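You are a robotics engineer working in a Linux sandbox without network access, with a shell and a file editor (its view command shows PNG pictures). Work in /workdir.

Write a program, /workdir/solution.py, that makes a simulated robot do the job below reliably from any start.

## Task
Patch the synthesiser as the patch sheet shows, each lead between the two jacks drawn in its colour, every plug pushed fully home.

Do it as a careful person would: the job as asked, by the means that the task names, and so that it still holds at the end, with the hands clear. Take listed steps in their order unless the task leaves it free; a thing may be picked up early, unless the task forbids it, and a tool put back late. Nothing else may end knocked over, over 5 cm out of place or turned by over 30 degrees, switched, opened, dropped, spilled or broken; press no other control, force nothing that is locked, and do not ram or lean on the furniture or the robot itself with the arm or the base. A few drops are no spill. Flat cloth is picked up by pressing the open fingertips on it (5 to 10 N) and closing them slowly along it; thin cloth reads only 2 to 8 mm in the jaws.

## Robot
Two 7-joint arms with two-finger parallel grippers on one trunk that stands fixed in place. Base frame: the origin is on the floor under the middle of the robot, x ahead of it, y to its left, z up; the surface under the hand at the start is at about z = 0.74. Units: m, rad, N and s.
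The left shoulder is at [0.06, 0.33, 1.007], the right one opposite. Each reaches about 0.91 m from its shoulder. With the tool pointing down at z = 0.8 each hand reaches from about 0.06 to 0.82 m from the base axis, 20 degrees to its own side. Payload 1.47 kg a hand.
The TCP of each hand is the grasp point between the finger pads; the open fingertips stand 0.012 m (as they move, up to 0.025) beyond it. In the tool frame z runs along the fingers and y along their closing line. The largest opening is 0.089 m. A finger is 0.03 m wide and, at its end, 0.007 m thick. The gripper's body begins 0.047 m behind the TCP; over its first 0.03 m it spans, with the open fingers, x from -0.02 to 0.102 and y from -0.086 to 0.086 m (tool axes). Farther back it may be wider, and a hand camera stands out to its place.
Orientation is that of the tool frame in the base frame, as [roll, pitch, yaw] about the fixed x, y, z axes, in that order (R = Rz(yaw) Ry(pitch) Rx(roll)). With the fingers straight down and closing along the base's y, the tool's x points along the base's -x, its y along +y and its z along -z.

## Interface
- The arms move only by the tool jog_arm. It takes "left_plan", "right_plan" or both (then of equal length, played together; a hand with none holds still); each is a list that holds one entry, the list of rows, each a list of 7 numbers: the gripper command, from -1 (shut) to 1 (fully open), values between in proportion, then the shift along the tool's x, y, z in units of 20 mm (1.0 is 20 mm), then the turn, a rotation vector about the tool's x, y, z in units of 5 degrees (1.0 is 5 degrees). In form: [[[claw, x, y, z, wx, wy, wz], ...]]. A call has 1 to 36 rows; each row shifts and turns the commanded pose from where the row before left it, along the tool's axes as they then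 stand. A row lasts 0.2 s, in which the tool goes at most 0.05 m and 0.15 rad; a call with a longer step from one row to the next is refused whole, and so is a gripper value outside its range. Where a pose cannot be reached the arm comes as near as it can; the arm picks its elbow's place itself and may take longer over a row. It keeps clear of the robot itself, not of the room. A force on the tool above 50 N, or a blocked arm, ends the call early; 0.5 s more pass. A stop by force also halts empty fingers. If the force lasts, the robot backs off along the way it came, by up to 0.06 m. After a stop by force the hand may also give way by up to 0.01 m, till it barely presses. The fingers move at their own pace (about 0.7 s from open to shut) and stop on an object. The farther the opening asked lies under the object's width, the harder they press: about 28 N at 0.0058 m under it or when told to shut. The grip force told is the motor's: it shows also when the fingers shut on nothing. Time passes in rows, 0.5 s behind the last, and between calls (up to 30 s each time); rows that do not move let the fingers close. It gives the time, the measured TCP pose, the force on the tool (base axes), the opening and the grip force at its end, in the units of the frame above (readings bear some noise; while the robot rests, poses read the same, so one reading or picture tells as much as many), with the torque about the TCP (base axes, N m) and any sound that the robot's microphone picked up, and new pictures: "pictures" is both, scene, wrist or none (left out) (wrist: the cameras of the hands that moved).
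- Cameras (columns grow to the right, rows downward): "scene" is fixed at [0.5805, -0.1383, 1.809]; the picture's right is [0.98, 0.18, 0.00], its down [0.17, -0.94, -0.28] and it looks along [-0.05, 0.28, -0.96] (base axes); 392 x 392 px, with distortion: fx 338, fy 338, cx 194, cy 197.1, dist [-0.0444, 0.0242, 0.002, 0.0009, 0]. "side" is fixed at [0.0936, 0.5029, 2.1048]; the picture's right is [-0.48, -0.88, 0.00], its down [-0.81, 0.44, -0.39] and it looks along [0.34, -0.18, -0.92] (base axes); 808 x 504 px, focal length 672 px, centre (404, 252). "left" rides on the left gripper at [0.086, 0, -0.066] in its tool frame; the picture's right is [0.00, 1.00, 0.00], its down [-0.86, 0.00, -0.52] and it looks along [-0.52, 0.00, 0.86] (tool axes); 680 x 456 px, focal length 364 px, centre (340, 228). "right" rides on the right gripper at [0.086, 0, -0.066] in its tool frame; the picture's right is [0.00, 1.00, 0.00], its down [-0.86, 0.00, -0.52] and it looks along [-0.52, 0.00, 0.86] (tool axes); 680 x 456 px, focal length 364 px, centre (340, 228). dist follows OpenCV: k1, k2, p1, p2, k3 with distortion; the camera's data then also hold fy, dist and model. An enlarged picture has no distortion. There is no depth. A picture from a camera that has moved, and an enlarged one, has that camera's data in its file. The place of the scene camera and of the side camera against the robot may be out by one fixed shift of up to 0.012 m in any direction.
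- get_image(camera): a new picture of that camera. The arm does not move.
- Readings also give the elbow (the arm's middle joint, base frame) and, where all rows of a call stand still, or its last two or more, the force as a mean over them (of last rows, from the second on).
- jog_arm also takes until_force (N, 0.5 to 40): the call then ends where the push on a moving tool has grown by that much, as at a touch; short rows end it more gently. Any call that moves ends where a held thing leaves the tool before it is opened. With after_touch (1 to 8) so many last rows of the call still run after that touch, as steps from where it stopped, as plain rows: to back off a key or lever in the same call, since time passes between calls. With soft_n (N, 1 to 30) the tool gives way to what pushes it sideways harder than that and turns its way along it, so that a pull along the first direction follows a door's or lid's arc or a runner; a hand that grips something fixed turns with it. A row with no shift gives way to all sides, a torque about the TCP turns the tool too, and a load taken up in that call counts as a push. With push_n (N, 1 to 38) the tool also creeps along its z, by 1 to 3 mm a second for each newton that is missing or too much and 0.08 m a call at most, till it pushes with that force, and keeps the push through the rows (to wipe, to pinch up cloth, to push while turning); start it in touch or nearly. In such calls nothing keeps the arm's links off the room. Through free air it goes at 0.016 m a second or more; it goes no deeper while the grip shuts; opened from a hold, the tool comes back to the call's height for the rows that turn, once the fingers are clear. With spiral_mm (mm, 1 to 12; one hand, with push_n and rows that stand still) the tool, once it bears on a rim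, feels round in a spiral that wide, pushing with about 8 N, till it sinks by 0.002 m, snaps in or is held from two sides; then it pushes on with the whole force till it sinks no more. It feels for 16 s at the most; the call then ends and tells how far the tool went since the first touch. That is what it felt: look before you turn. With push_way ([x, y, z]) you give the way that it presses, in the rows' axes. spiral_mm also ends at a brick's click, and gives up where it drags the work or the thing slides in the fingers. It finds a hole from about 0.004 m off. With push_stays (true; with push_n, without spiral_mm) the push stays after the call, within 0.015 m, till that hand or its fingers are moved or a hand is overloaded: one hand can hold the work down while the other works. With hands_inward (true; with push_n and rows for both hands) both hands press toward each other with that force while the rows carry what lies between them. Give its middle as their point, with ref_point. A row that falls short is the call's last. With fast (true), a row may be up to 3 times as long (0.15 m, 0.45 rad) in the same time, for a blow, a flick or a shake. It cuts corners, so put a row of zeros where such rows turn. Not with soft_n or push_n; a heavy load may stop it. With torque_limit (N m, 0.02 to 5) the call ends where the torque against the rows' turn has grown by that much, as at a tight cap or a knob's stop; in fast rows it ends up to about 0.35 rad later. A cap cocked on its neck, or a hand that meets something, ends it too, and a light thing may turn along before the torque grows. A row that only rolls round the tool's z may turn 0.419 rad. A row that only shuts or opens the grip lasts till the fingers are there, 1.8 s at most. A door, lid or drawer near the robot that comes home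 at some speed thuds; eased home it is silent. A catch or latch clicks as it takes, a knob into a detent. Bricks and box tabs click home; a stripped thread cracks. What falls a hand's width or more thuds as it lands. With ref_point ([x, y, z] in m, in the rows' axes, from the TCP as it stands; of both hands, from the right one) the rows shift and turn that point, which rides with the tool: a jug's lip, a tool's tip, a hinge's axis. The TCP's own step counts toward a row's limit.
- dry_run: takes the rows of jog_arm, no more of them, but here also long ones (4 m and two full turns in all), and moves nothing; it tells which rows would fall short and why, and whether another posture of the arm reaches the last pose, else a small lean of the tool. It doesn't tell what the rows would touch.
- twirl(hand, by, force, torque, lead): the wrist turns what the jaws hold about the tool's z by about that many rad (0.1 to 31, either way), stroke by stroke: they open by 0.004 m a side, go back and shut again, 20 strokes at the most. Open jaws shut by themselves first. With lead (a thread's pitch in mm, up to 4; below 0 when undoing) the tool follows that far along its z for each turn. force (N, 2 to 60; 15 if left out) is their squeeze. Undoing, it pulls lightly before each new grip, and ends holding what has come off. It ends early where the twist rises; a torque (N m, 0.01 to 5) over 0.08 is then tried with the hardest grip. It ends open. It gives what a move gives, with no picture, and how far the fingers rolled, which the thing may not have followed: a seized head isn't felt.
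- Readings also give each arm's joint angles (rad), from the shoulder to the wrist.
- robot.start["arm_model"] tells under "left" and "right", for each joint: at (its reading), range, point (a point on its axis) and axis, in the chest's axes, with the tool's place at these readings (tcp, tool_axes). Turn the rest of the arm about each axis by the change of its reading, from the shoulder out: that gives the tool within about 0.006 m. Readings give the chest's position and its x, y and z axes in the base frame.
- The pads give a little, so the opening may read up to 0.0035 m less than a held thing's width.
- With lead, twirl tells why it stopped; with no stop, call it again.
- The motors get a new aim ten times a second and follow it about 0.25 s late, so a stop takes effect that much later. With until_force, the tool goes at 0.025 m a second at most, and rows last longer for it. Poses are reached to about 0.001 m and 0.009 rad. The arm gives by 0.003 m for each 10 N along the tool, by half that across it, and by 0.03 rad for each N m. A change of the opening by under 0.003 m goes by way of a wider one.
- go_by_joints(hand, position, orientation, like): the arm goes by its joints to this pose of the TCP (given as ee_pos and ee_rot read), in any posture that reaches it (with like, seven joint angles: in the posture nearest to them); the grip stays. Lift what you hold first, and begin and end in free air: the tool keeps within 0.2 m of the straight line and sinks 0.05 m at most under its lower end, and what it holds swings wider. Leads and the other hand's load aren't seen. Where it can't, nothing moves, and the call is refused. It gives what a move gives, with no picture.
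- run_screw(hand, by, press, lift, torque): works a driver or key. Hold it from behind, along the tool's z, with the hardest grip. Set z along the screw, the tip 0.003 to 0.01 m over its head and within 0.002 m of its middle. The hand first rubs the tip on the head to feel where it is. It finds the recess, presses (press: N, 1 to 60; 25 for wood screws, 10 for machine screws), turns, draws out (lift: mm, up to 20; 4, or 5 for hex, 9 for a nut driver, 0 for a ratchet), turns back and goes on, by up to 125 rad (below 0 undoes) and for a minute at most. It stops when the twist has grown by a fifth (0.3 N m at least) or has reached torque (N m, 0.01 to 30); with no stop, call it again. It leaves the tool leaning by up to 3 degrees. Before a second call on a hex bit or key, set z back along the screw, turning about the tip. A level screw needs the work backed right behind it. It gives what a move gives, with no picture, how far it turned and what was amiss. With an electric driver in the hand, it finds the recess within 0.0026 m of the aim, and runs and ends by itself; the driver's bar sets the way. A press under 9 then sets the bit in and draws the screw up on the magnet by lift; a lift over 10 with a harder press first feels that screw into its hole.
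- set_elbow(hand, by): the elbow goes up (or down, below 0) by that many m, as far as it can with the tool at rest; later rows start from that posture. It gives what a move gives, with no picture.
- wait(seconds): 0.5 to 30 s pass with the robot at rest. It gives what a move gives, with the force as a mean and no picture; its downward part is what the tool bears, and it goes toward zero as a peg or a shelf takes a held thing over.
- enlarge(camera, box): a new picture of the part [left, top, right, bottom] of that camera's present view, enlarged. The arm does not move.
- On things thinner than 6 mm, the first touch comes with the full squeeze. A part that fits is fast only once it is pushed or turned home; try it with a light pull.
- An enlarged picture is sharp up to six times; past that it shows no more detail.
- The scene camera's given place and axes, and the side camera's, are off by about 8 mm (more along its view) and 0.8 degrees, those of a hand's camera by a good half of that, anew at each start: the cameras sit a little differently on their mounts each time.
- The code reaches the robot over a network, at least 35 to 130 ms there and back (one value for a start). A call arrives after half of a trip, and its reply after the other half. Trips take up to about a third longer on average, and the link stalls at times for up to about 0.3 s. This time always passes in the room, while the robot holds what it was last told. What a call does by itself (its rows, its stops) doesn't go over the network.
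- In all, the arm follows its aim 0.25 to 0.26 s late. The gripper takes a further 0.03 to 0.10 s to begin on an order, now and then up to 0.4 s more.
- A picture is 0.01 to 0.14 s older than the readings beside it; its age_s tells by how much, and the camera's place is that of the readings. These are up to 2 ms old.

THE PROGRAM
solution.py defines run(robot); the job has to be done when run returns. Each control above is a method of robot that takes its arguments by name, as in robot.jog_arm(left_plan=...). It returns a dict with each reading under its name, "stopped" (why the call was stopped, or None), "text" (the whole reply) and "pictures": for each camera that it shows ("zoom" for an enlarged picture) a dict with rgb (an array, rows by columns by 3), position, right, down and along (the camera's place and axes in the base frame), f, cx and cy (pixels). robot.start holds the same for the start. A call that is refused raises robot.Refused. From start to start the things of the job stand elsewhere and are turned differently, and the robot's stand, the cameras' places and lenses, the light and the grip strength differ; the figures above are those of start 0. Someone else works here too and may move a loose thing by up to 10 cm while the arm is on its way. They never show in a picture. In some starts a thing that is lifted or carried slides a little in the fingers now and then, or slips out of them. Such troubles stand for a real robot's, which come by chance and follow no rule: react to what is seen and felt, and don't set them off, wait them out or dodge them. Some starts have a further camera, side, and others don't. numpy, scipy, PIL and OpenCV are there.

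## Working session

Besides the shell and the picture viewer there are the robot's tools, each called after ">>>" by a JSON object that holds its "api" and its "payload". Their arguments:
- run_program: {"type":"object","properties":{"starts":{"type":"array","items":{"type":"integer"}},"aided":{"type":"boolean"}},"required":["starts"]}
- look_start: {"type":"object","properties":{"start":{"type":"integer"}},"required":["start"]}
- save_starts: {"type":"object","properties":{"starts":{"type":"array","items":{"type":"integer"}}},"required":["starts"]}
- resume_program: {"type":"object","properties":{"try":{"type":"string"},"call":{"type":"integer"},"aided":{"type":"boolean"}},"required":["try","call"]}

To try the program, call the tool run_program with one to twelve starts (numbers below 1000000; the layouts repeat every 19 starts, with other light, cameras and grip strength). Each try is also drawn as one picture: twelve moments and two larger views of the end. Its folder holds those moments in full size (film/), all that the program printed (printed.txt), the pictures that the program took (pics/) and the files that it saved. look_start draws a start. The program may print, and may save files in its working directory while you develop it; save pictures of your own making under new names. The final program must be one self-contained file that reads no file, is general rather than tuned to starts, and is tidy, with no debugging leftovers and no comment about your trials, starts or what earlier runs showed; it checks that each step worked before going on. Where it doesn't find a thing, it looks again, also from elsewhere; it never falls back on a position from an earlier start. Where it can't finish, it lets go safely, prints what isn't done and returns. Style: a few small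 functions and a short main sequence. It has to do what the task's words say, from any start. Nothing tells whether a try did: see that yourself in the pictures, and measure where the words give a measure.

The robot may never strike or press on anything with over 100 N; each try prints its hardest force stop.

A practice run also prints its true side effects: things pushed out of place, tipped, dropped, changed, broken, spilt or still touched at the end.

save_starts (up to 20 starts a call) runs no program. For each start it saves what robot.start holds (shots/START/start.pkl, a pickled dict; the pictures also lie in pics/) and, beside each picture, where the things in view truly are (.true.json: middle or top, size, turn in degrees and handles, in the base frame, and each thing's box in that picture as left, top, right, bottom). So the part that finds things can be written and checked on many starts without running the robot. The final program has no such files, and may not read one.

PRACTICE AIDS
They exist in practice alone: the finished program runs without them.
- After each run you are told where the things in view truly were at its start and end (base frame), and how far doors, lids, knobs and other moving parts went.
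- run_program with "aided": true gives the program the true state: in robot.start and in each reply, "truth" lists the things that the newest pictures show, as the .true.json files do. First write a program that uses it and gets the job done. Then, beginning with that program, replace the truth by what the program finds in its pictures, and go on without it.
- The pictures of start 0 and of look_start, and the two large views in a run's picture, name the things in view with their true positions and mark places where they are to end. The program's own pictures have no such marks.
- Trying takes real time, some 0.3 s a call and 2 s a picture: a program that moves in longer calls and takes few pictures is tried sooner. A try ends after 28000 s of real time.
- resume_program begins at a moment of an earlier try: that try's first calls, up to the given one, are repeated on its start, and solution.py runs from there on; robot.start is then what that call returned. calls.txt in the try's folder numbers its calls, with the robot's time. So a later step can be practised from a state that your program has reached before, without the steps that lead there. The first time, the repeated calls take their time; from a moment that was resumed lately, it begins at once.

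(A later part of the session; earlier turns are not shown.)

```bash
cd /workdir && ls && wc -l src/*.py && cat mk.sh && cat src/d_job.py
```

```text
P.py
all.py
cal5.pkl
col.py
colchk.py
cols.pkl
e1.py
e2.py
e3.py
e4.py
e5.py
ed.py
el.py
hov.py
ins.py
insp.py
kin.py
lean.py
lg.py
lib0.py
lib1.py
mk.sh
mkres.py
mkres2.py
mksc.py
mkvar.py
mont.py
mvd.py
ov.py
pics
plot.py
redo.py
reg.pkl
reg.py
rp.py
runs
sh.py
shots
show.py
shp.py
sm.py
snag.py
sol_011.py
sol_017.py
sol_v7.py
solution.py
src
src_v1
src_v2
src_v3
src_v4
src_v5
src_v6
src_v7
start0
t1.py
t10.py
t11.py
t12.py
t13.py
t14.py
t15.py
t16.py
t17.py
t18.py
t19.py
t2.py
t20.py
t21.py
t22.py
t23.py
t24.py
t25.py
t3.py
t4.py
t5.py
t6.py
t7.py
t8.py
t9.py
th.pkl
th.py
tones.py
tp.py
tp2.py
u.py
v
vis0.py
x
  103 src/a_geo.py
  273 src/b_vis.py
  175 src/c_arm.py
  515 src/d_job.py
   79 src/y_scen.py
   85 src/z_dbg.py
 1230 total
#!/bin/bash
# mk.sh [LIMIT|final]
cd /workdir; cat src/a_geo.py src/b_vis.py src/c_arm.py src/d_job.py > P.py
if [ "$1" = final ]; then cp P.py solution.py; else (cat P.py; sed "s/^_LIMIT=99/_LIMIT=${1:-99}/; s/^_ONLY=None/_ONLY='$2'/" src/z_dbg.py) > solution.py; fi
python3 -c "import solution" && wc -l solution.py


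# The job

def over_lying_plug(hand, plug):
    """The pose that pinches a lying plug (the right hand its shaft, the left its barrel), short of the wrist's stops."""
    bearing = azimuth_of(SHOULDER[hand] - plug.face)
    along, dead_angle = (0.021, 12) if hand == "right" else (-0.02, 10)
    azimuth = bearing + np.clip((azimuth_of(plug.way) - bearing) % 360, dead_angle, 360 - dead_angle)
    return within_reach(hand, Pose(plug.face + plug.way * along + UP * 0.0195, down(azimuth)))


def lying_plug(view, colour, apart_from=None):
    """The best plug of a colour in view: on a tray or, if that fits clearly better, on top of something."""
    sight = view.axes @ (0, -0.15, 1)
    middles = [view.place - sight * (view.place[2] - height) / sight[2] for height in (TRAY + 0.01, TRAY + 0.04)]
    plugs = [find_plug([view], colour, Pose(middle, np.eye(3)), (0.22, 0.22, 0.015, 180, 10), apart_from) for middle in middles]
    return max(plugs, key=lambda plug: plug.fit - 1.5 * plug.face[2])


def offered_plug(right):
    """Where a plug lies in the right hand in this pose, and the side on which the left's camera goes to take it."""
    return Plug(right.moved(x=-0.021, z=0.012).place, right.axes[:, 0]), right.axes[:, 1] * np.sign(right.axes[2, 1])


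def lead_order(sheet):
    """Left to right, so that the hands work on the open side of the leads already in."""
    return sorted(sheet, key=lambda colour: np.mean([index // 3 - 0.6 * (index % 3) for index in sheet[colour]]))


class Patcher:
    def __init__(self, robot):
        self.arms = Arms(robot)
        self.origin = self.panel = self.pattern = self.grasp = None
        self.sheet, self.tray_views, self.seated = {}, {}, set()
        self.patience, self.other_end = 20, False

    def spot(self, ahead, left, height):
        """A point given from where the panel's middle was first found, at a height over the floor."""
        return flat(self.origin) + (ahead, left, height)

    def jack(self, index):
        return grid_points(self.panel)[index]

    def open_jacks(self, colour):
        return [index for index in self.sheet[colour] if index not in self.seated]

    def rest_pose(self, hand):
        if hand == "left":
            return Pose(self.spot(-0.03, 0.19, 1.08), down(-10))
        return Pose(self.spot(-0.02, -0.42, 1.02), down(120))

    def over_tray(self, hand, ahead, height):
        left, azimuth = (0.24, -90) if hand == "left" else (-0.35, 120)
        return within_reach(hand, Pose(self.spot(ahead, left, height), down(azimuth)))

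    def lookouts(self, hand):
        """Poses from which a hand sees its tray, and then the rest of its side of the desk."""
        sights = {"left": ((0.03, 0.25, -90, 0.27), (-0.03, 0.0, -150, 0.38), (0.05, 0.1, 0, 0.38)),
                  "right": ((0.07, -0.35, 165, 0.27), (0.0, -0.22, 90, 0.33), (0.12, -0.35, -30, 0.33))}
        return [within_reach(hand, looking_at(self.spot(ahead, left, TRAY), down(azimuth), distance))
                for ahead, left, azimuth, distance in sights[hand]]

    def meeting_place(self, height):
        place = self.spot(0.09, -0.27, height)
        return np.array([min(place[0], 0.68), place[1], height])

    def offering_pose(self):
        return across_plug(Plug(self.meeting_place(1.16), heading(0, 20)), heading(90), 0.021, 0.014)

    def hanging_poses(self):
        """Where the left hand lets a lead dangle, and where its loose plug then hangs."""
        left = behind_plug(Plug(self.meeting_place(1.23), heading(0, 10)), UP)
        return left, Pose(left.place + (-0.04, 0, -DANGLE), frame(heading(90), -UP))

    def withdraw(self, hand):
        """Take an empty hand up out of the leads and out of the other's way."""
        arms = self.arms
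        level = arms.pose(hand).axes[2, 2] > -0.4
        if level or np.linalg.norm(arms.pose("left").place - arms.pose("right").place) < 0.13:
            arms.move(**{hand: within_reach(hand, arms.pose(hand).moved(z=-0.08))}, step=0.02, rest=0)
        if arms.pose(hand).place[2] < 0.97:
            arms.feel(hand, within_reach(hand, arms.pose(hand).moved(z=-0.025)), 5, 0.01)
            arms.lift(hand, arms.pose(hand).at_height(1.03))
        arms.swing(hand, self.rest_pose(hand))

    def find_panel(self):
        arms = self.arms
        for hand in SHOULDER:
            arms.grip(hand, 0.03)
        arms.swing("right", Pose(np.array([0.5, -0.3, 1.04]), down(160)))
        for x, y in ((0.5, 0.16), (0.56, 0.04), (0.52, 0.28)):
            arms.swing("left", Pose(np.array([x, y, 1.08]), down(-160 if y > 0.2 else 180)))
            guess = Pose(np.array([x + 0.07, y, PANEL]), np.eye(3))
            fit, self.panel, _ = find_grid(arms.look("left"), guess, 0.14, 20, nut_marks)
            if fit > 0.39:
                self.origin = self.panel.place
                return
        raise Mishap("the synthesiser was not found")

    def survey(self):
        """Calibrate both cameras on the jacks, look into the trays and read the sheet."""
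        arms, views = self.arms, []
        self.find_panel()
        for hand, left, sights in (("left", -0.015, ((-143, 0), (-90, 33), (37, 0))), ("right", -0.05, ((-90, -30), (90, 25), (180, 0)))):
            for azimuth, tilt in sights:
                arms.move(**{hand: looking_at(self.spot(0, left, PANEL), down(azimuth, tilt), 0.25)}, spin=0.35, rest=2)
                views.append((hand, arms.look(hand)))
            if hand == "left":
                arms.swing("left", self.lookouts("left")[0])
        self.panel, arms.mounting = calibrate(views, self.panel)
        self.pattern = np.mean([print_marks(view, self.panel) for _, view in views], axis=0)
        arms.cast = {hand: arms.cast[hand] * colour_cast(view, self.panel) for hand, view in views}
        for ahead, left, tilt in ((0.02, -0.01, -45), (0.0, -0.06, -40), (0.03, 0.03, -50)):
            arms.move(right=Pose(self.spot(ahead, left, 0.97), down(175, tilt)), rest=2)
            sheet = read_sheet(arms.look("right"), self.panel)
            if sheet:
                break
        else:
            raise Mishap("the patch sheet could not be read")
        arms.move(right=self.lookouts("right")[0], rest=2)
        self.sheet = {colour: sheet[colour] for colour in lead_order(sheet)}
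        self.tray_views = {hand: arms.look(hand) for hand in SHOULDER}
        arms.move(**{hand: within_reach(hand, arms.pose(hand).at_height(1.01)) for hand in SHOULDER}, rest=0)

    def relocate(self, view, index, least, most):
        """Follow the synthesiser if this view shows a jack to have shifted by an amount within these bounds."""
        panel, likeness = match_panel(view, self.panel, self.pattern)
        if likeness > 0.3 and least < np.linalg.norm(grid_points(panel)[index] - self.jack(index)) < most:
            self.panel = panel

    def look_from(self, hand, pose):
        """A picture from this pose, with the other hand out of the way."""
        arms = self.arms
        self.withdraw("left" if hand == "right" else "right")
        if arms.pose(hand).place[2] < 0.97:
            self.withdraw(hand)
        arms.swing(hand, within_reach(hand, pose.at_height(max(pose.place[2], 1.04))))
        arms.move(**{hand: within_reach(hand, pose)}, rest=2)
        return arms.look(hand)

    def search(self, colour):
        """Look for a lying lead, first where it was last seen; return the hand that saw it, its view and the better plug."""
        hands = sorted(SHOULDER, key=lambda hand: -lying_plug(self.tray_views[hand], colour).fit)
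        for poses in zip(*map(self.lookouts, hands)):
            for hand, pose in zip(hands, poses):
                view = self.look_from(hand, pose)
                first = lying_plug(view, colour)
                if first.fit > 0.48:
                    second = lying_plug(view, colour, first)
                    handy = (np.cross(second.face - first.face, first.way)[2] > 0) == (hand == "right")
                    return hand, view, first if second.fit < 0.48 or handy != self.other_end else second
        raise Mishap("it was not found")

    def pick_up(self, hand, plug):
        """Pinch a lying plug, a second time with narrow fingers; failing that, spread whatever lies under the fingertips."""
        arms, goal = self.arms, over_lying_plug(hand, plug)
        for again in (False, True):
            if again:
                arms.move(**{hand: goal.raised(0.02)}, rest=0)
                arms.grip(hand, PINCHED[hand] + 0.004)
            if arms.feel(hand, goal.raised(0.012), 10, 0.02):
                raise Mishap("something stood in the way of the hand")
            arms.feel(hand, goal.raised(-0.008), 6 if again else 3, 0.003)
            arms.move(**{hand: arms.pose(hand).raised(0.0015)}, rest=0)
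            if arms.pinch(hand, PINCHED[hand]):
                return
        arms.move(**{hand: arms.pose(hand).raised(-0.004)}, rest=0)
        arms.grip(hand, PINCHED[hand] + 0.04)
        raise Mishap("its plug was not gripped")

    def carry(self, hand, astray):
        """Draw a lead up, gently if it lay astray; the left hand also takes it across the panel."""
        arms, pose = self.arms, self.arms.pose(hand)
        across = [Pose(self.spot(0.09, 0.16, 1.3), frame(heading(-25, 35), heading(-90, -45))), Pose(self.spot(0.04, -0.2, 1.32), down(-70, 90))]
        if astray:
            arms.lift(hand, pose.at_height(1.24))
            if hand == "left":
                arms.swing(hand, self.over_tray(hand, 0.06, 1.26))
                arms.move(left=across)
        elif hand == "right":
            arms.move(right=[within_reach(hand, pose.raised(0.12)), within_reach(hand, pose.raised(0.33))])
        else:
            clear = Pose(pose.raised(0.33).place, frame(heading(0, 65), heading(-90)))
            arms.move(left=[within_reach(hand, pose.raised(0.12)), within_reach(hand, clear)] + across)

    def fetch(self, colour):
        """Pick a lead up by one plug, or by the other after a miss."""
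        arms = self.arms
        hand, view, plug = self.search(colour)
        self.other_end = not self.other_end
        astray = abs(plug.face[1] - self.panel.place[1]) < 0.19 or (hand == "left" and plug.way[1] > -0.85)
        if astray:
            arms.swing(hand, within_reach(hand, over_lying_plug(hand, plug).raised(0.25)))
        arms.opening[hand] = PINCHED[hand] + 0.017
        arms.move(**{hand: within_reach(hand, over_lying_plug(hand, plug).raised(0.06))}, rest=2)
        plug = find_plug([view, arms.look(hand)], colour, Pose(plug.face, frame(UP, plug.way)), (0.018, 0.015, 0.025, 15, 15))
        if plug.fit < 0.42:
            raise Mishap("it was no longer where it had been seen")
        self.pick_up(hand, plug)
        self.grasp, self.other_end = None, False
        self.carry(hand, astray)

    def pinch_shaft(self, goal):
        """Close the right hand on a shaft, trying again nearer its tip if the barrel was caught."""
        for nearer in (0, 0.009, 0.018):
            self.arms.move(right=goal.moved(x=nearer), step=0.02, rest=0)
            if self.arms.pinch("right", SHAFT_WIDTH):
                return
            if self.arms.pinched < SHAFT_WIDTH:
                break
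        raise Mishap("the right hand missed a plug's shaft")

    def pass_to_right(self, colour):
        """Hand the plug that the left hand has picked up to the right hand, tip up."""
        arms = self.arms
        meeting = Plug(self.meeting_place(1.24) - (0.04, 0, 0), UP)
        arms.opening["right"] = 0.04
        arms.move(left=across_plug(meeting, heading(-90), -0.02, 0.0195), right=across_plug(meeting, heading(90), 0.021, 0.08), rest=2)
        held = arms.pose("left").moved(x=0.02, z=0.0195)
        plug = find_plug([arms.look("left"), arms.look("right")], colour, held, (0.014, 0.001, 0.012, 0, 35))
        if plug.fit < 0.25:
            plug = Plug(held.place, held.axes[:, 0])
        self.pinch_shaft(across_plug(plug, -held.axes[:, 2], 0.021, 0.014))
        arms.grip("left", 0.04)
        arms.move(left=[arms.pose("left").moved(z=-0.1), Pose(self.spot(-0.03, -0.05, 1.12), down(-70, 10))])

    def present(self):
        """Hold the right hand's plug out in free air, where the left hand can take it."""
        arms = self.arms
        if arms.pose("right").place[2] < 1.05:
            self.withdraw("left")
            arms.lift("right", arms.pose("right").at_height(1.2))
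        arms.move(right=self.offering_pose(), spin=0.2)

    def take(self, colour):
        """With the left hand, take the barrel of the plug that the right hand holds."""
        arms = self.arms
        guess, camera_side = offered_plug(arms.pose("right"))
        arms.opening["left"] = 0.04
        watch = behind_plug(guess, camera_side).moved(x=0.05, z=-0.04)
        above = watch.moved(x=0.015, z=-0.02)
        if arms.pose("left").place[2] < 0.97:
            self.withdraw("left")
        arms.swing("left", within_reach("left", above.at_height(max(above.place[2], 1.08))))
        arms.move(left=watch, rest=2)
        plug = find_plug([arms.look("left")], colour, Pose(guess.face, arms.pose("right").axes), (0.014, 0.0005, 0.022, 0, 40), bare=False)
        if plug.fit < 0.4:
            raise Mishap("its plug was not seen in the right hand")
        goal = behind_plug(plug, camera_side)
        arms.move(left=[goal.moved(x=0.03, z=-0.003), goal], step=0.015, spin=0.14)
        if not arms.pinch("left", BARREL_WIDTH):
            arms.move(left=[goal.moved(x=0.03, z=-0.003), watch], rest=0)
            raise Mishap("the left hand missed a barrel")
        left, right = arms.pose("left"), arms.pose("right")
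        way = unit(np.cross(left.axes[:, 1], right.axes[:, 1]))
        way *= np.sign(way @ plug.way)
        normals = np.array([left.axes[:, 1], right.axes[:, 1], way])
        face = np.linalg.solve(normals, np.sum(normals * [left.place, right.place, plug.face], axis=1))
        self.grasp = Plug((face - left.place) @ left.axes, way @ left.axes)
        arms.grip("right", 0.035)
        arms.move(right=within_reach("right", arms.pose("right").moved(z=-0.055)), rest=0)

    def give_back(self, right):
        """Let the right hand pinch the left's plug again in this pose, which squares one that has turned in the fingers."""
        arms = self.arms
        goal = behind_plug(*offered_plug(right))
        arms.opening["right"] = 0.05
        arms.move(left=goal, right=within_reach("right", right.moved(z=-0.055)), step=0.03, spin=0.18)
        self.pinch_shaft(right)
        arms.grip("left", 0.04)
        arms.move(left=[goal.moved(x=0.03, z=-0.003), goal.moved(x=0.065, z=-0.06)], step=0.02, rest=0)

    def catch(self, colour):
        """With the right hand, catch the shaft of the plug that dangles from the left."""
        arms = self.arms
        hang, guess = self.hanging_poses()
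        if np.linalg.norm(arms.pose("left").place - hang.place) > 0.12:
            self.withdraw("right")
            arms.lift("left", arms.pose("left").at_height(1.22))
        arms.opening["right"] = 0.07
        arms.move(left=hang, right=guess.moved(x=0.021, z=-0.09), rest=4)
        plug = find_plug([arms.look("right")], colour, guess, (0.012, 0.059, 0.04, 30, 25))
        if plug.fit < 0.33:
            raise Mishap("its loose plug was not seen")
        arms.move(right=across_plug(Plug(plug.face, -UP), heading(90), 0.022, 0.05), rest=2)
        plug = find_plug([arms.look("right")], colour, Pose(plug.face, guess.axes).at_height(guess.place[2]), (0.01, 0.04, 0.03, 30, 25))
        if plug.fit < 0.33:
            raise Mishap("its loose plug was lost from sight")
        self.pinch_shaft(across_plug(plug, heading(90), 0.024, 0.01))

    def camera_side(self, index):
        """The azimuth of the left hand's camera over a jack, chosen so that the finished loop leans back, away from the open jacks."""
        second = any(index == pair[1] for pair in self.sheet.values())
        return azimuth_of(self.panel.axes[:, 0]) + (-132 if second else 120)

    def over_jack(self, index, height):
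        """The left hand's pose that holds its plug upright with the tip this high over a jack."""
        axes = down(self.camera_side(index)) @ turn(turn_between(self.grasp.way, UP))
        return within_reach("left", Pose(self.jack(index) + UP * (height + SHAFT) - axes @ self.grasp.face, axes))

    def leave_plug(self):
        """Let go of a seated plug and slant up away from its lead, above which the hand may turn."""
        self.arms.grip("left", 0.022)
        self.arms.lift("left", self.arms.pose("left").moved(x=0.05).at_height(1.05))

    def sweep(self, index, radius):
        """Draw the plug back and circle its tip round the jack, to brush off a lead that lies in the way."""
        middle = self.over_jack(index, 0.003)
        circle = [Pose(middle.place + heading(np.sign(radius) * azimuth) * radius, middle.axes) for azimuth in range(0, 451, 45)]
        self.arms.move(left=middle, step=0.006, rest=1)
        self.arms.move(left=circle + [middle], step=0.01, rest=1)

    def insert(self, index):
        """From above a jack, push the left hand's plug home and leave it; tell whether it went in."""
        arms, both = self.arms, self.arms.holds("right")
        self.relocate(arms.look("left"), index, 0.004, 0.2)
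        arms.move(left=[self.over_jack(index, 0.08), self.over_jack(index, 0.015)], step=0.025, rest=2)
        if not arms.holds("left") or arms.holds("right") != both:
            raise Mishap("a plug slipped out on the way to its jack")
        self.relocate(arms.look("left"), index, 0.0015, 0.01)
        arms.move(left=self.over_jack(index, 0.003), step=0.006, rest=0)
        for radius in (0.009, -0.017, None):
            snapped = arms.push("left")
            proud = arms.pose("left").place[2] - self.over_jack(index, -SHAFT).place[2]
            if snapped or proud < -0.007:
                self.seated.add(index)
                self.leave_plug() if snapped else self.press_home(index)
                return True
            if not radius or (radius < 0 and proud > 0.02):
                break
            self.sweep(index, radius)
        arms.move(left=self.over_jack(index, 0.01), step=0.006, rest=0)
        arms.lift("left", self.over_jack(index, 0.13))
        return False

    def straddle(self, index, height):
        """Bring the left's open fingertips down to this height over a jack, one on each side of its plug."""
        def above(height):
            return within_reach("left", Pose(self.jack(index) + UP * (height + FINGER), down(self.camera_side(index))))

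        arms = self.arms
        arms.grip("left", 0.024)
        if np.linalg.norm(arms.pose("left").place - above(height).place) > 0.05:
            self.relocate(self.look_from("left", above(0.22)), index, 0.004, 0.2)
            arms.move(left=above(0.075), step=0.025, rest=2)
            self.relocate(arms.look("left"), index, 0.0015, 0.01)
            arms.move(left=above(0.07), rest=0)
        if arms.feel("left", above(height), 12, 0.01):
            self.leave_plug()
            raise Mishap("the fingers could not get down beside a plug")

    def press_home(self, index):
        """Take hold of a plug again and push on it, which also tells whether it is there at all."""
        arms = self.arms
        self.straddle(index, 0.019)
        arms.grip("left", 0)
        if arms.width("left") > 0.009:
            arms.feel("left", arms.pose("left").raised(-0.016), 18, 0.002)
        else:
            self.seated.discard(index)
        self.leave_plug()

    def unplug(self, index):
        """Draw a plug out again with the left hand."""
        arms = self.arms
        self.straddle(index, 0.012)
        if not arms.pinch("left", BARREL_WIDTH):
            if arms.pinched < SHAFT_WIDTH:
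                self.seated.discard(index)
            self.leave_plug()
            raise Mishap("a seated plug could not be gripped again")
        pose = arms.pose("left")
        self.grasp = Plug((self.jack(index) - pose.place) @ pose.axes, -UP @ pose.axes)
        self.seated.discard(index)
        arms.move(left=pose.raised(0.036), step=0.005, rest=0)
        arms.lift("left", self.over_jack(index, 0.11))

    def waiting_pose(self, index):
        """Where the right hand offers a lead's second plug, turned so that both arms reach it well."""
        def offer(azimuth):
            plug = Plug(self.jack(index) + (-0.085, -0.14, 0.13), heading(azimuth + 90, 55))
            right = across_plug(plug, heading(azimuth), 0.021, 0.01)
            left = behind_plug(plug, UP).moved(x=0.07, z=-0.07)
            return min(spare_reach("right", right.moved(z=-0.05)), spare_reach("left", left), 0.04), right

        return max(map(offer, (135, 130, 125, 120, 115)), key=lambda pair: pair[0])[1]

    def dangle(self):
        """Carry a lead that both hands hold back to where they meet, and let it hang from the left."""
        arms, (hang, loose) = self.arms, self.hanging_poses()
        arms.move(left=arms.pose("left").at_height(max(arms.pose("left").place[2], 1.02)), step=0.02, rest=0)
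        arms.move(left=hang, right=loose.moved(x=0.024, z=-0.01), step=0.035, spin=0.18)
        arms.grip("right", 0.05)
        arms.move(right=loose.moved(x=0.021, z=-0.09), rest=0)

    def plug_first(self, index):
        """Put the left hand's plug in while the right holds the other; after a miss, take hold of it anew."""
        self.arms.move(left=self.over_jack(index, 0.17), right=self.waiting_pose(index), step=0.035, spin=0.18, rest=2)
        if not self.insert(index):
            self.dangle()
            self.give_back(self.offering_pose())
            raise Mishap("a plug would not go into its jack")

    def plug_second(self, index, first):
        self.arms.move(left=self.over_jack(index, 0.11), right=self.rest_pose("right"), step=0.04, rest=2)
        if not self.insert(index):
            self.give_back(self.waiting_pose(first))
            raise Mishap("a plug would not go into its jack")

    def advance(self, colour):
        """Take the next step with a lead, whichever the hands' holds call for."""
        left, right = self.arms.holds("left"), self.arms.holds("right")
        index, tied = self.open_jacks(colour)[0], self.seated.intersection(self.sheet[colour])
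        if tied and left:
            self.plug_second(index, *tied)
        elif tied and right:
            self.take(colour)
        elif tied:
            self.unplug(*tied)
        elif left and not self.grasp:
            self.pass_to_right(colour)
        elif left and right:
            self.plug_first(index)
        elif left:
            self.catch(colour)
        elif right:
            self.present()
            self.take(colour)
        else:
            self.fetch(colour)

    def lay_down(self, hand):
        """Trail a dangling lead down onto a hand's tray."""
        arms, low = self.arms, self.over_tray(hand, 0.15, TRAY + 0.06)
        arms.lift(hand, arms.pose(hand).at_height(max(arms.pose(hand).place[2], 1.26)))
        arms.swing(hand, self.over_tray(hand, 0.06, 1.26))
        arms.move(**{hand: [self.over_tray(hand, 0.06, 1.1), low.raised(0.03)]}, step=0.03, rest=0)
        arms.feel(hand, low, 4, 0.01)

    def let_go(self, colour):
        """Set down whatever is held, and take both hands clear."""
        arms = self.arms
        if arms.holds("left") and arms.holds("right") and not attempt(self.dangle):
            arms.grip("right", 0.05)
        for hand in sorted(SHOULDER, key=arms.holds):
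            if arms.holds(hand) and not self.seated.intersection(self.sheet[colour]):
                attempt(self.lay_down, hand, tries=2)
            arms.grip(hand, 0.03)
            attempt(self.withdraw, hand)

    def patch_lead(self, colour):
        """Work at one lead till both its plugs are home, starting afresh where the same mishap keeps coming."""
        mishaps = []
        for _ in range(40):
            if not self.open_jacks(colour) or len(mishaps) > 8 or self.patience <= 0:
                break
            try:
                if mishaps and mishaps[-3:] == mishaps[-1:] * 3:
                    mishaps.append("")
                    self.let_go(colour)
                self.advance(colour)
            except Mishap as mishap:
                mishaps.append(str(mishap))
                self.patience -= 1
        if self.open_jacks(colour):
            print(f"The {colour} lead is put aside: {'; '.join(sorted(set(filter(None, mishaps))))}.")
            self.let_go(colour)

    def inspect(self):
        """See from several sides that each plug sits on its jack; after a tug, press on any that did not show."""
        doubts = {index: colour for colour, pair in self.sheet.items() for index in pair if index in self.seated}
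        for hand, left, azimuth, tilt in (("left", 0.03, -143, 0), ("left", 0, 37, 0), ("left", 0.03, 100, 0), ("left", -0.03, -30, 0),
                                          ("right", -0.03, -90, -20), ("right", -0.02, 180, -20), ("right", -0.05, 140, -5)):
            if doubts:
                view = self.look_from(hand, looking_at(self.panel.place + (0, left, 0), down(azimuth, tilt), 0.33))
                self.relocate(view, 0, 0.004, 0.2)
                jacks = grid_points(match_panel(view, self.panel, self.pattern)[0])
                doubts = {index: colour for index, colour in doubts.items() if not sits_home(view, jacks[index], colour)}
        if self.arms.tugged:
            for index in doubts:
                self.press_home(index)
        elif doubts:
            print(f"Pushed home but not made out in the last look: a plug of {', '.join(sorted(set(doubts.values())))}.")
        self.arms.tugged = False

    def undone(self):
        return [colour for colour in self.sheet if self.open_jacks(colour)]


def attempt(step, *args, tries=1):
    """Run a step; tell whether it went through."""
    for _ in range(tries):
        try:
            step(*args)
            return True
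        except Mishap as mishap:
            print(f"Trouble: {mishap}.")
    return False


def run(robot):
    patcher = Patcher(robot)
    if not attempt(patcher.survey, tries=3):
        print("Nothing is patched.")
        return
    for _ in range(3):
        for colour in patcher.undone():
            if patcher.patience > 0:
                attempt(patcher.patch_lead, colour)
        if attempt(patcher.inspect) and (not patcher.undone() or patcher.patience <= 0):
            break
    for hand in SHOULDER:
        attempt(patcher.withdraw, hand)
    print(f"Not patched: {', '.join(patcher.undone())}." if patcher.undone() else "All leads are patched.")
```

```bash
cd /workdir && cat src/a_geo.py src/c_arm.py
```

```text
"""Patch the synthesiser as its patch sheet shows.

The plugs lie flat and must go in upright, so each one changes hands: the right
hand holds it across its metal shaft while the left takes the barrel from behind.
A plug is given by its face (the middle of the barrel's front) and its way (the
direction of its tip). Angles given by name are in degrees.
"""
from collections import namedtuple
from functools import lru_cache

import cv2
import numpy as np
from scipy.optimize import least_squares, minimize
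from scipy.spatial import cKDTree
from scipy.spatial.transform import Rotation

UP = np.array([0.0, 0.0, 1.0])
SHOULDER = {"left": np.array([0.06, 0.33, 1.007]), "right": np.array([0.06, -0.33, 1.007])}
CAMERA, FINGER = np.array([0.086, 0.0, -0.066]), 0.0245
TRAY, PANEL = 0.748, 0.791
SHAFT, SHAFT_WIDTH, BARREL, BARREL_WIDTH = 0.030, 0.0063, 0.028, 0.013
DANGLE = 0.28
PINCHED = {"right": SHAFT_WIDTH, "left": BARREL_WIDTH}
GRID = np.array([[(row - 1) * 0.038, (2.5 - column) * 0.05, 0] for column in range(6) for row in range(3)])
TONES = {"white": (1, 1, 0.95), "pink": (1, 0.59, 0.78), "red": (0.85, 0.17, 0.14), "orange": (0.95, 0.48, 0.1),
         "yellow": (0.97, 0.82, 0.13), "green": (0.21, 0.66, 0.3), "blue": (0.19, 0.42, 0.85), "purple": (0.53, 0.31, 0.75)}

Plug = namedtuple("Plug", "face way fit", defaults=[1.0])


class Mishap(Exception):
    """A step did not go as meant."""


# Geometry

class Pose(namedtuple("Pose", "place axes")):
    def moved(self, x=0.0, y=0.0, z=0.0):
        """The pose shifted along its own axes."""
        return Pose(self.place + self.axes @ (x, y, z), self.axes)

    def raised(self, height):
        return Pose(self.place + UP * height, self.axes)

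    def at_height(self, height):
        return self.raised(height - self.place[2])


def unit(v):
    return v / np.maximum(np.linalg.norm(v, axis=-1, keepdims=True), 1e-9)


def flat(point):
    return np.array([point[0], point[1], 0.0])


def turn(vector):
    return Rotation.from_rotvec(vector).as_matrix()


def turn_between(a, b):
    """The rotation vector of the shortest turn from direction a to direction b."""
    axis = np.cross(a, b)
    return unit(axis) * np.arctan2(np.linalg.norm(axis), a @ b)


def heading(azimuth, dip=0.0):
    a, d = np.radians([azimuth, dip])
    return np.array([np.cos(a) * np.cos(d), np.sin(a) * np.cos(d), -np.sin(d)])


def azimuth_of(v):
    return np.degrees(np.arctan2(v[1], v[0]))


def frame(z, x):
    """Axes with this z, and with x as near to the given one as can be."""
    z = unit(z)
    x = unit(x - z * (x @ z))
    return np.column_stack([x, np.cross(z, x), z])


def down(azimuth, tilt=0.0):
    """Fingers down, the camera on the side of azimuth; tilt swings the fingers to that side."""
    return frame(heading(azimuth, 90 - tilt), heading(azimuth, -tilt))


def across_plug(plug, fingers, along, depth):
    """The pose that pinches a plug crosswise, the camera on the side of its tip."""
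    axes = frame(fingers - plug.way * (fingers @ plug.way), plug.way)
    return Pose(plug.face, axes).moved(x=along, z=-depth)


def behind_plug(plug, camera_side):
    """The pose that holds a barrel from behind, 10 mm of it showing."""
    return Pose(plug.face, frame(plug.way, camera_side)).moved(z=-FINGER - 0.01)


def looking_at(target, axes, distance, angle=22):
    """The pose whose camera sees target clear of the fingers."""
    sight = np.array([-np.sin(np.radians(angle)), 0, np.cos(np.radians(angle))])
    return Pose(target - axes @ (CAMERA + distance * sight), axes)


# Moving

def wrist_of(hand, pose):
    return pose.moved(z=-0.247).place - SHOULDER[hand]


def spare_reach(hand, pose):
    wrist = wrist_of(hand, pose)
    along = wrist @ pose.axes[:, 2]
    return 0.634 - np.hypot(along, np.sqrt(wrist @ wrist - along ** 2) - 0.076)


def within_reach(hand, pose):
    """The pose, leant about its grasp point as far as the arm needs to reach it."""
    for _ in range(30):
        if spare_reach(hand, pose) > 0:
            break
        pose = Pose(pose.place, turn(unit(np.cross(pose.axes[:, 2], wrist_of(hand, pose))) * 0.03) @ pose.axes)
    return pose


def posture(hand, pose):
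    """Roughly the joint angles in this pose with the elbow up; the last joint's stops lie near plus and minus pi."""
    bearing, side = azimuth_of(wrist_of(hand, pose)), 1 if hand == "right" else -1
    forearm = frame(heading(bearing, 20), -UP)
    fingers, bend = pose.axes[:, 2] @ forearm, np.cross(pose.axes[:, 2], forearm[:, 2]) @ pose.axes
    return np.array([side * np.radians(bearing), 0.3, 0, 1.5, side * np.arctan2(fingers[1], fingers[0]),
                     np.arccos(fingers[2]), side * np.arctan2(bend[0], bend[1])])


class Leg:
    """A straight move between two poses that rolls the way round which the wrist allows."""

    def __init__(self, hand, start, end, roll):
        self.start, self.shift = start, end.place - start.place
        self.swing = turn_between(start.axes[:, 2], end.axes[:, 2])
        self.twist = Rotation.from_matrix((turn(self.swing) @ start.axes).T @ end.axes).as_rotvec()[2]
        rolls = np.unwrap([roll] + [posture(hand, self.at(part))[6] for part in np.linspace(0, 1, 12)])
        excess = 2 * np.pi * np.round(rolls[-1] / (2 * np.pi))
        self.twist -= excess if hand == "right" else -excess
        self.end_roll = rolls[-1] - excess

    def at(self, part):
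        return Pose(self.start.place + self.shift * part, turn(self.swing * part) @ self.start.axes @ turn(UP * self.twist * part))

    def row_count(self, step, spin):
        return int(max(np.linalg.norm(self.shift) / step, np.hypot(np.linalg.norm(self.swing), self.twist) / spin)) + 1


class Arms:
    """The robot's two hands, with their cameras."""

    def __init__(self, robot):
        self.robot, self.reading = robot, robot.start
        self.snapped, self.tugged, self.pinched = False, False, 0
        self.opening = {hand: 0.03 for hand in SHOULDER}
        self.mounting = {hand: np.zeros(6) for hand in SHOULDER}
        self.cast = {hand: np.ones(3) for hand in SHOULDER}

    def pose(self, hand):
        return Pose(np.array(self.reading[hand + "_ee_pos"]), Rotation.from_euler("xyz", self.reading[hand + "_ee_rot"]).as_matrix())

    def width(self, hand):
        return self.reading[hand + "_grip_width"]

    def holds(self, hand):
        return self.opening[hand] == 0 and self.width(hand) > 0.002

    def note(self, reading):
        self.reading = reading
        self.snapped |= "snap" in str(reading.get("heard"))
        self.tugged |= "pop" in str(reading.get("heard"))

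    def look(self, hand):
        return View(self.robot.get_image(camera=hand)["pictures"][hand], self.mounting[hand], self.cast[hand])

    def rows(self, goals, step, spin, rest):
        """The rows that take each hand through its goals, in step with the other."""
        paths = {hand: [self.pose(hand)] for hand in goals}
        rolls = {hand: self.reading[hand + "_joint angles"][6] for hand in goals}
        for ends in zip(*goals.values()):
            legs = {hand: Leg(hand, paths[hand][-1], end, rolls[hand]) for hand, end in zip(goals, ends)}
            count = max(leg.row_count(step, spin) for leg in legs.values())
            for hand, leg in legs.items():
                paths[hand] += [leg.at((k + 1) / count) for k in range(count)]
                rolls[hand] = leg.end_roll
        return {hand: [[min(self.opening[hand] / 0.0445 - 1, 1), *((b.place - a.place) @ a.axes / 0.02).tolist(),
                        *(Rotation.from_matrix(a.axes.T @ b.axes).as_rotvec(degrees=True) / 5).tolist()]
                       for a, b in zip(path, path[1:] + path[-1:] * rest)] for hand, path in paths.items()}

    def play(self, rows, **options):
        """Run the rows; return why they were stopped, or None."""
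        for first in range(0, len(next(iter(rows.values()))), 36):
            try:
                self.note(self.robot.jog_arm(**{hand + "_plan": [rows[hand][first:first + 36]] for hand in rows}, **options))
            except self.robot.Refused as refusal:
                raise Mishap("a move was refused") from refusal
            if self.reading["stopped"]:
                break
        return self.reading["stopped"]

    def move(self, step=0.045, spin=0.25, rest=1, **goals):
        """Take the hands named to a pose, or through a list of poses."""
        goals = {hand: goal if isinstance(goal, list) else [goal] for hand, goal in goals.items()}
        for _ in range(2):
            stopped = self.play(self.rows(goals, step, spin, rest), fast=spin > 0.145)
            if stopped:
                self.tugged = True
                raise Mishap("a move was stopped")
            goals = {hand: goal[-1:] for hand, goal in goals.items()}
            if all(np.linalg.norm(self.pose(hand).place - goal.place) < 0.02 for hand, (goal,) in goals.items()):
                return
        raise Mishap("a hand fell short of its goal")

    def swing(self, hand, goal):
        """Cross free air by the joints, which also brings a strayed elbow back up, clear of the wall."""
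        if np.linalg.norm(self.pose(hand).place - goal.place) < 0.005 and abs(self.reading[hand + "_joint angles"][2]) < 0.4:
            return
        try:
            self.note(self.robot.go_by_joints(hand=hand, position=goal.place.tolist(), like=posture(hand, goal).tolist(),
                                              orientation=Rotation.from_matrix(goal.axes).as_euler("xyz").tolist()))
        except self.robot.Refused:
            self.move(**{hand: goal})
        if self.reading["stopped"]:
            raise Mishap("a move was stopped")

    def feel(self, hand, goal, force, step):
        """Move gently till the push has grown by force; tell whether it did."""
        return bool(self.play(self.rows({hand: [goal]}, step, 0.1, 0), until_force=force))

    def give_way(self, hand):
        """Tip a hand about its knuckles the way a caught lead pulls it; if it pulls straight down, slacken it and spread the fingers."""
        pose, force = self.pose(hand), self.reading[hand + "_force"]
        lever = pose.axes[:, 2] * 0.07
        twist = flat(self.reading[hand + "_moment"] + np.cross(lever, force))
        if np.linalg.norm(twist) > 0.08:
            tip = turn(unit(twist) * 0.35)
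            axes = tip @ pose.axes if (tip @ pose.axes)[2, 2] < -0.7 else pose.axes
            self.feel(hand, within_reach(hand, Pose(pose.place - lever + tip @ lever + UP * 0.01, axes)), 8, 0.01)
        elif force[2] < -4:
            self.feel(hand, pose.raised(-0.025), 12, 0.01)
            if not self.holds(hand):
                self.grip(hand, 0.06)

    def lift(self, hand, goal):
        """Draw a hand gently up out of the leads, giving way to any that catches it."""
        if not self.feel(hand, within_reach(hand, goal), 5, 0.02):
            return
        for force in (5, 5, 5, 6, 7, 9):
            self.tugged |= force > 5
            self.give_way(hand)
            if not self.feel(hand, within_reach(hand, self.pose(hand).at_height(goal.place[2])), force, 0.02):
                self.move(**{hand: within_reach(hand, goal)}, spin=0.14, rest=0)
                return
        raise Mishap("a hand was caught in a lead")

    def grip(self, hand, opening):
        self.opening[hand] = opening
        self.play({hand: [[min(opening / 0.0445 - 1, 1), 0, 0, 0, 0, 0, 0]]})

    def pinch(self, hand, thickness):
        """Shut a hand and tell whether it holds something that thick; if not, open it again."""
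        opening = self.opening[hand]
        self.grip(hand, 0)
        self.pinched = self.width(hand)
        if abs(self.pinched - thickness) > 0.002:
            self.grip(hand, opening)
        return self.holds(hand)

    def push(self, hand):
        """Feel for the hole under the held plug and push it in; tell whether it snapped home."""
        self.snapped = False
        self.play({hand: [[-1, 0, 0, 0, 0, 0, 0]] * 3}, push_n=26, spiral_mm=7)
        return self.snapped
```

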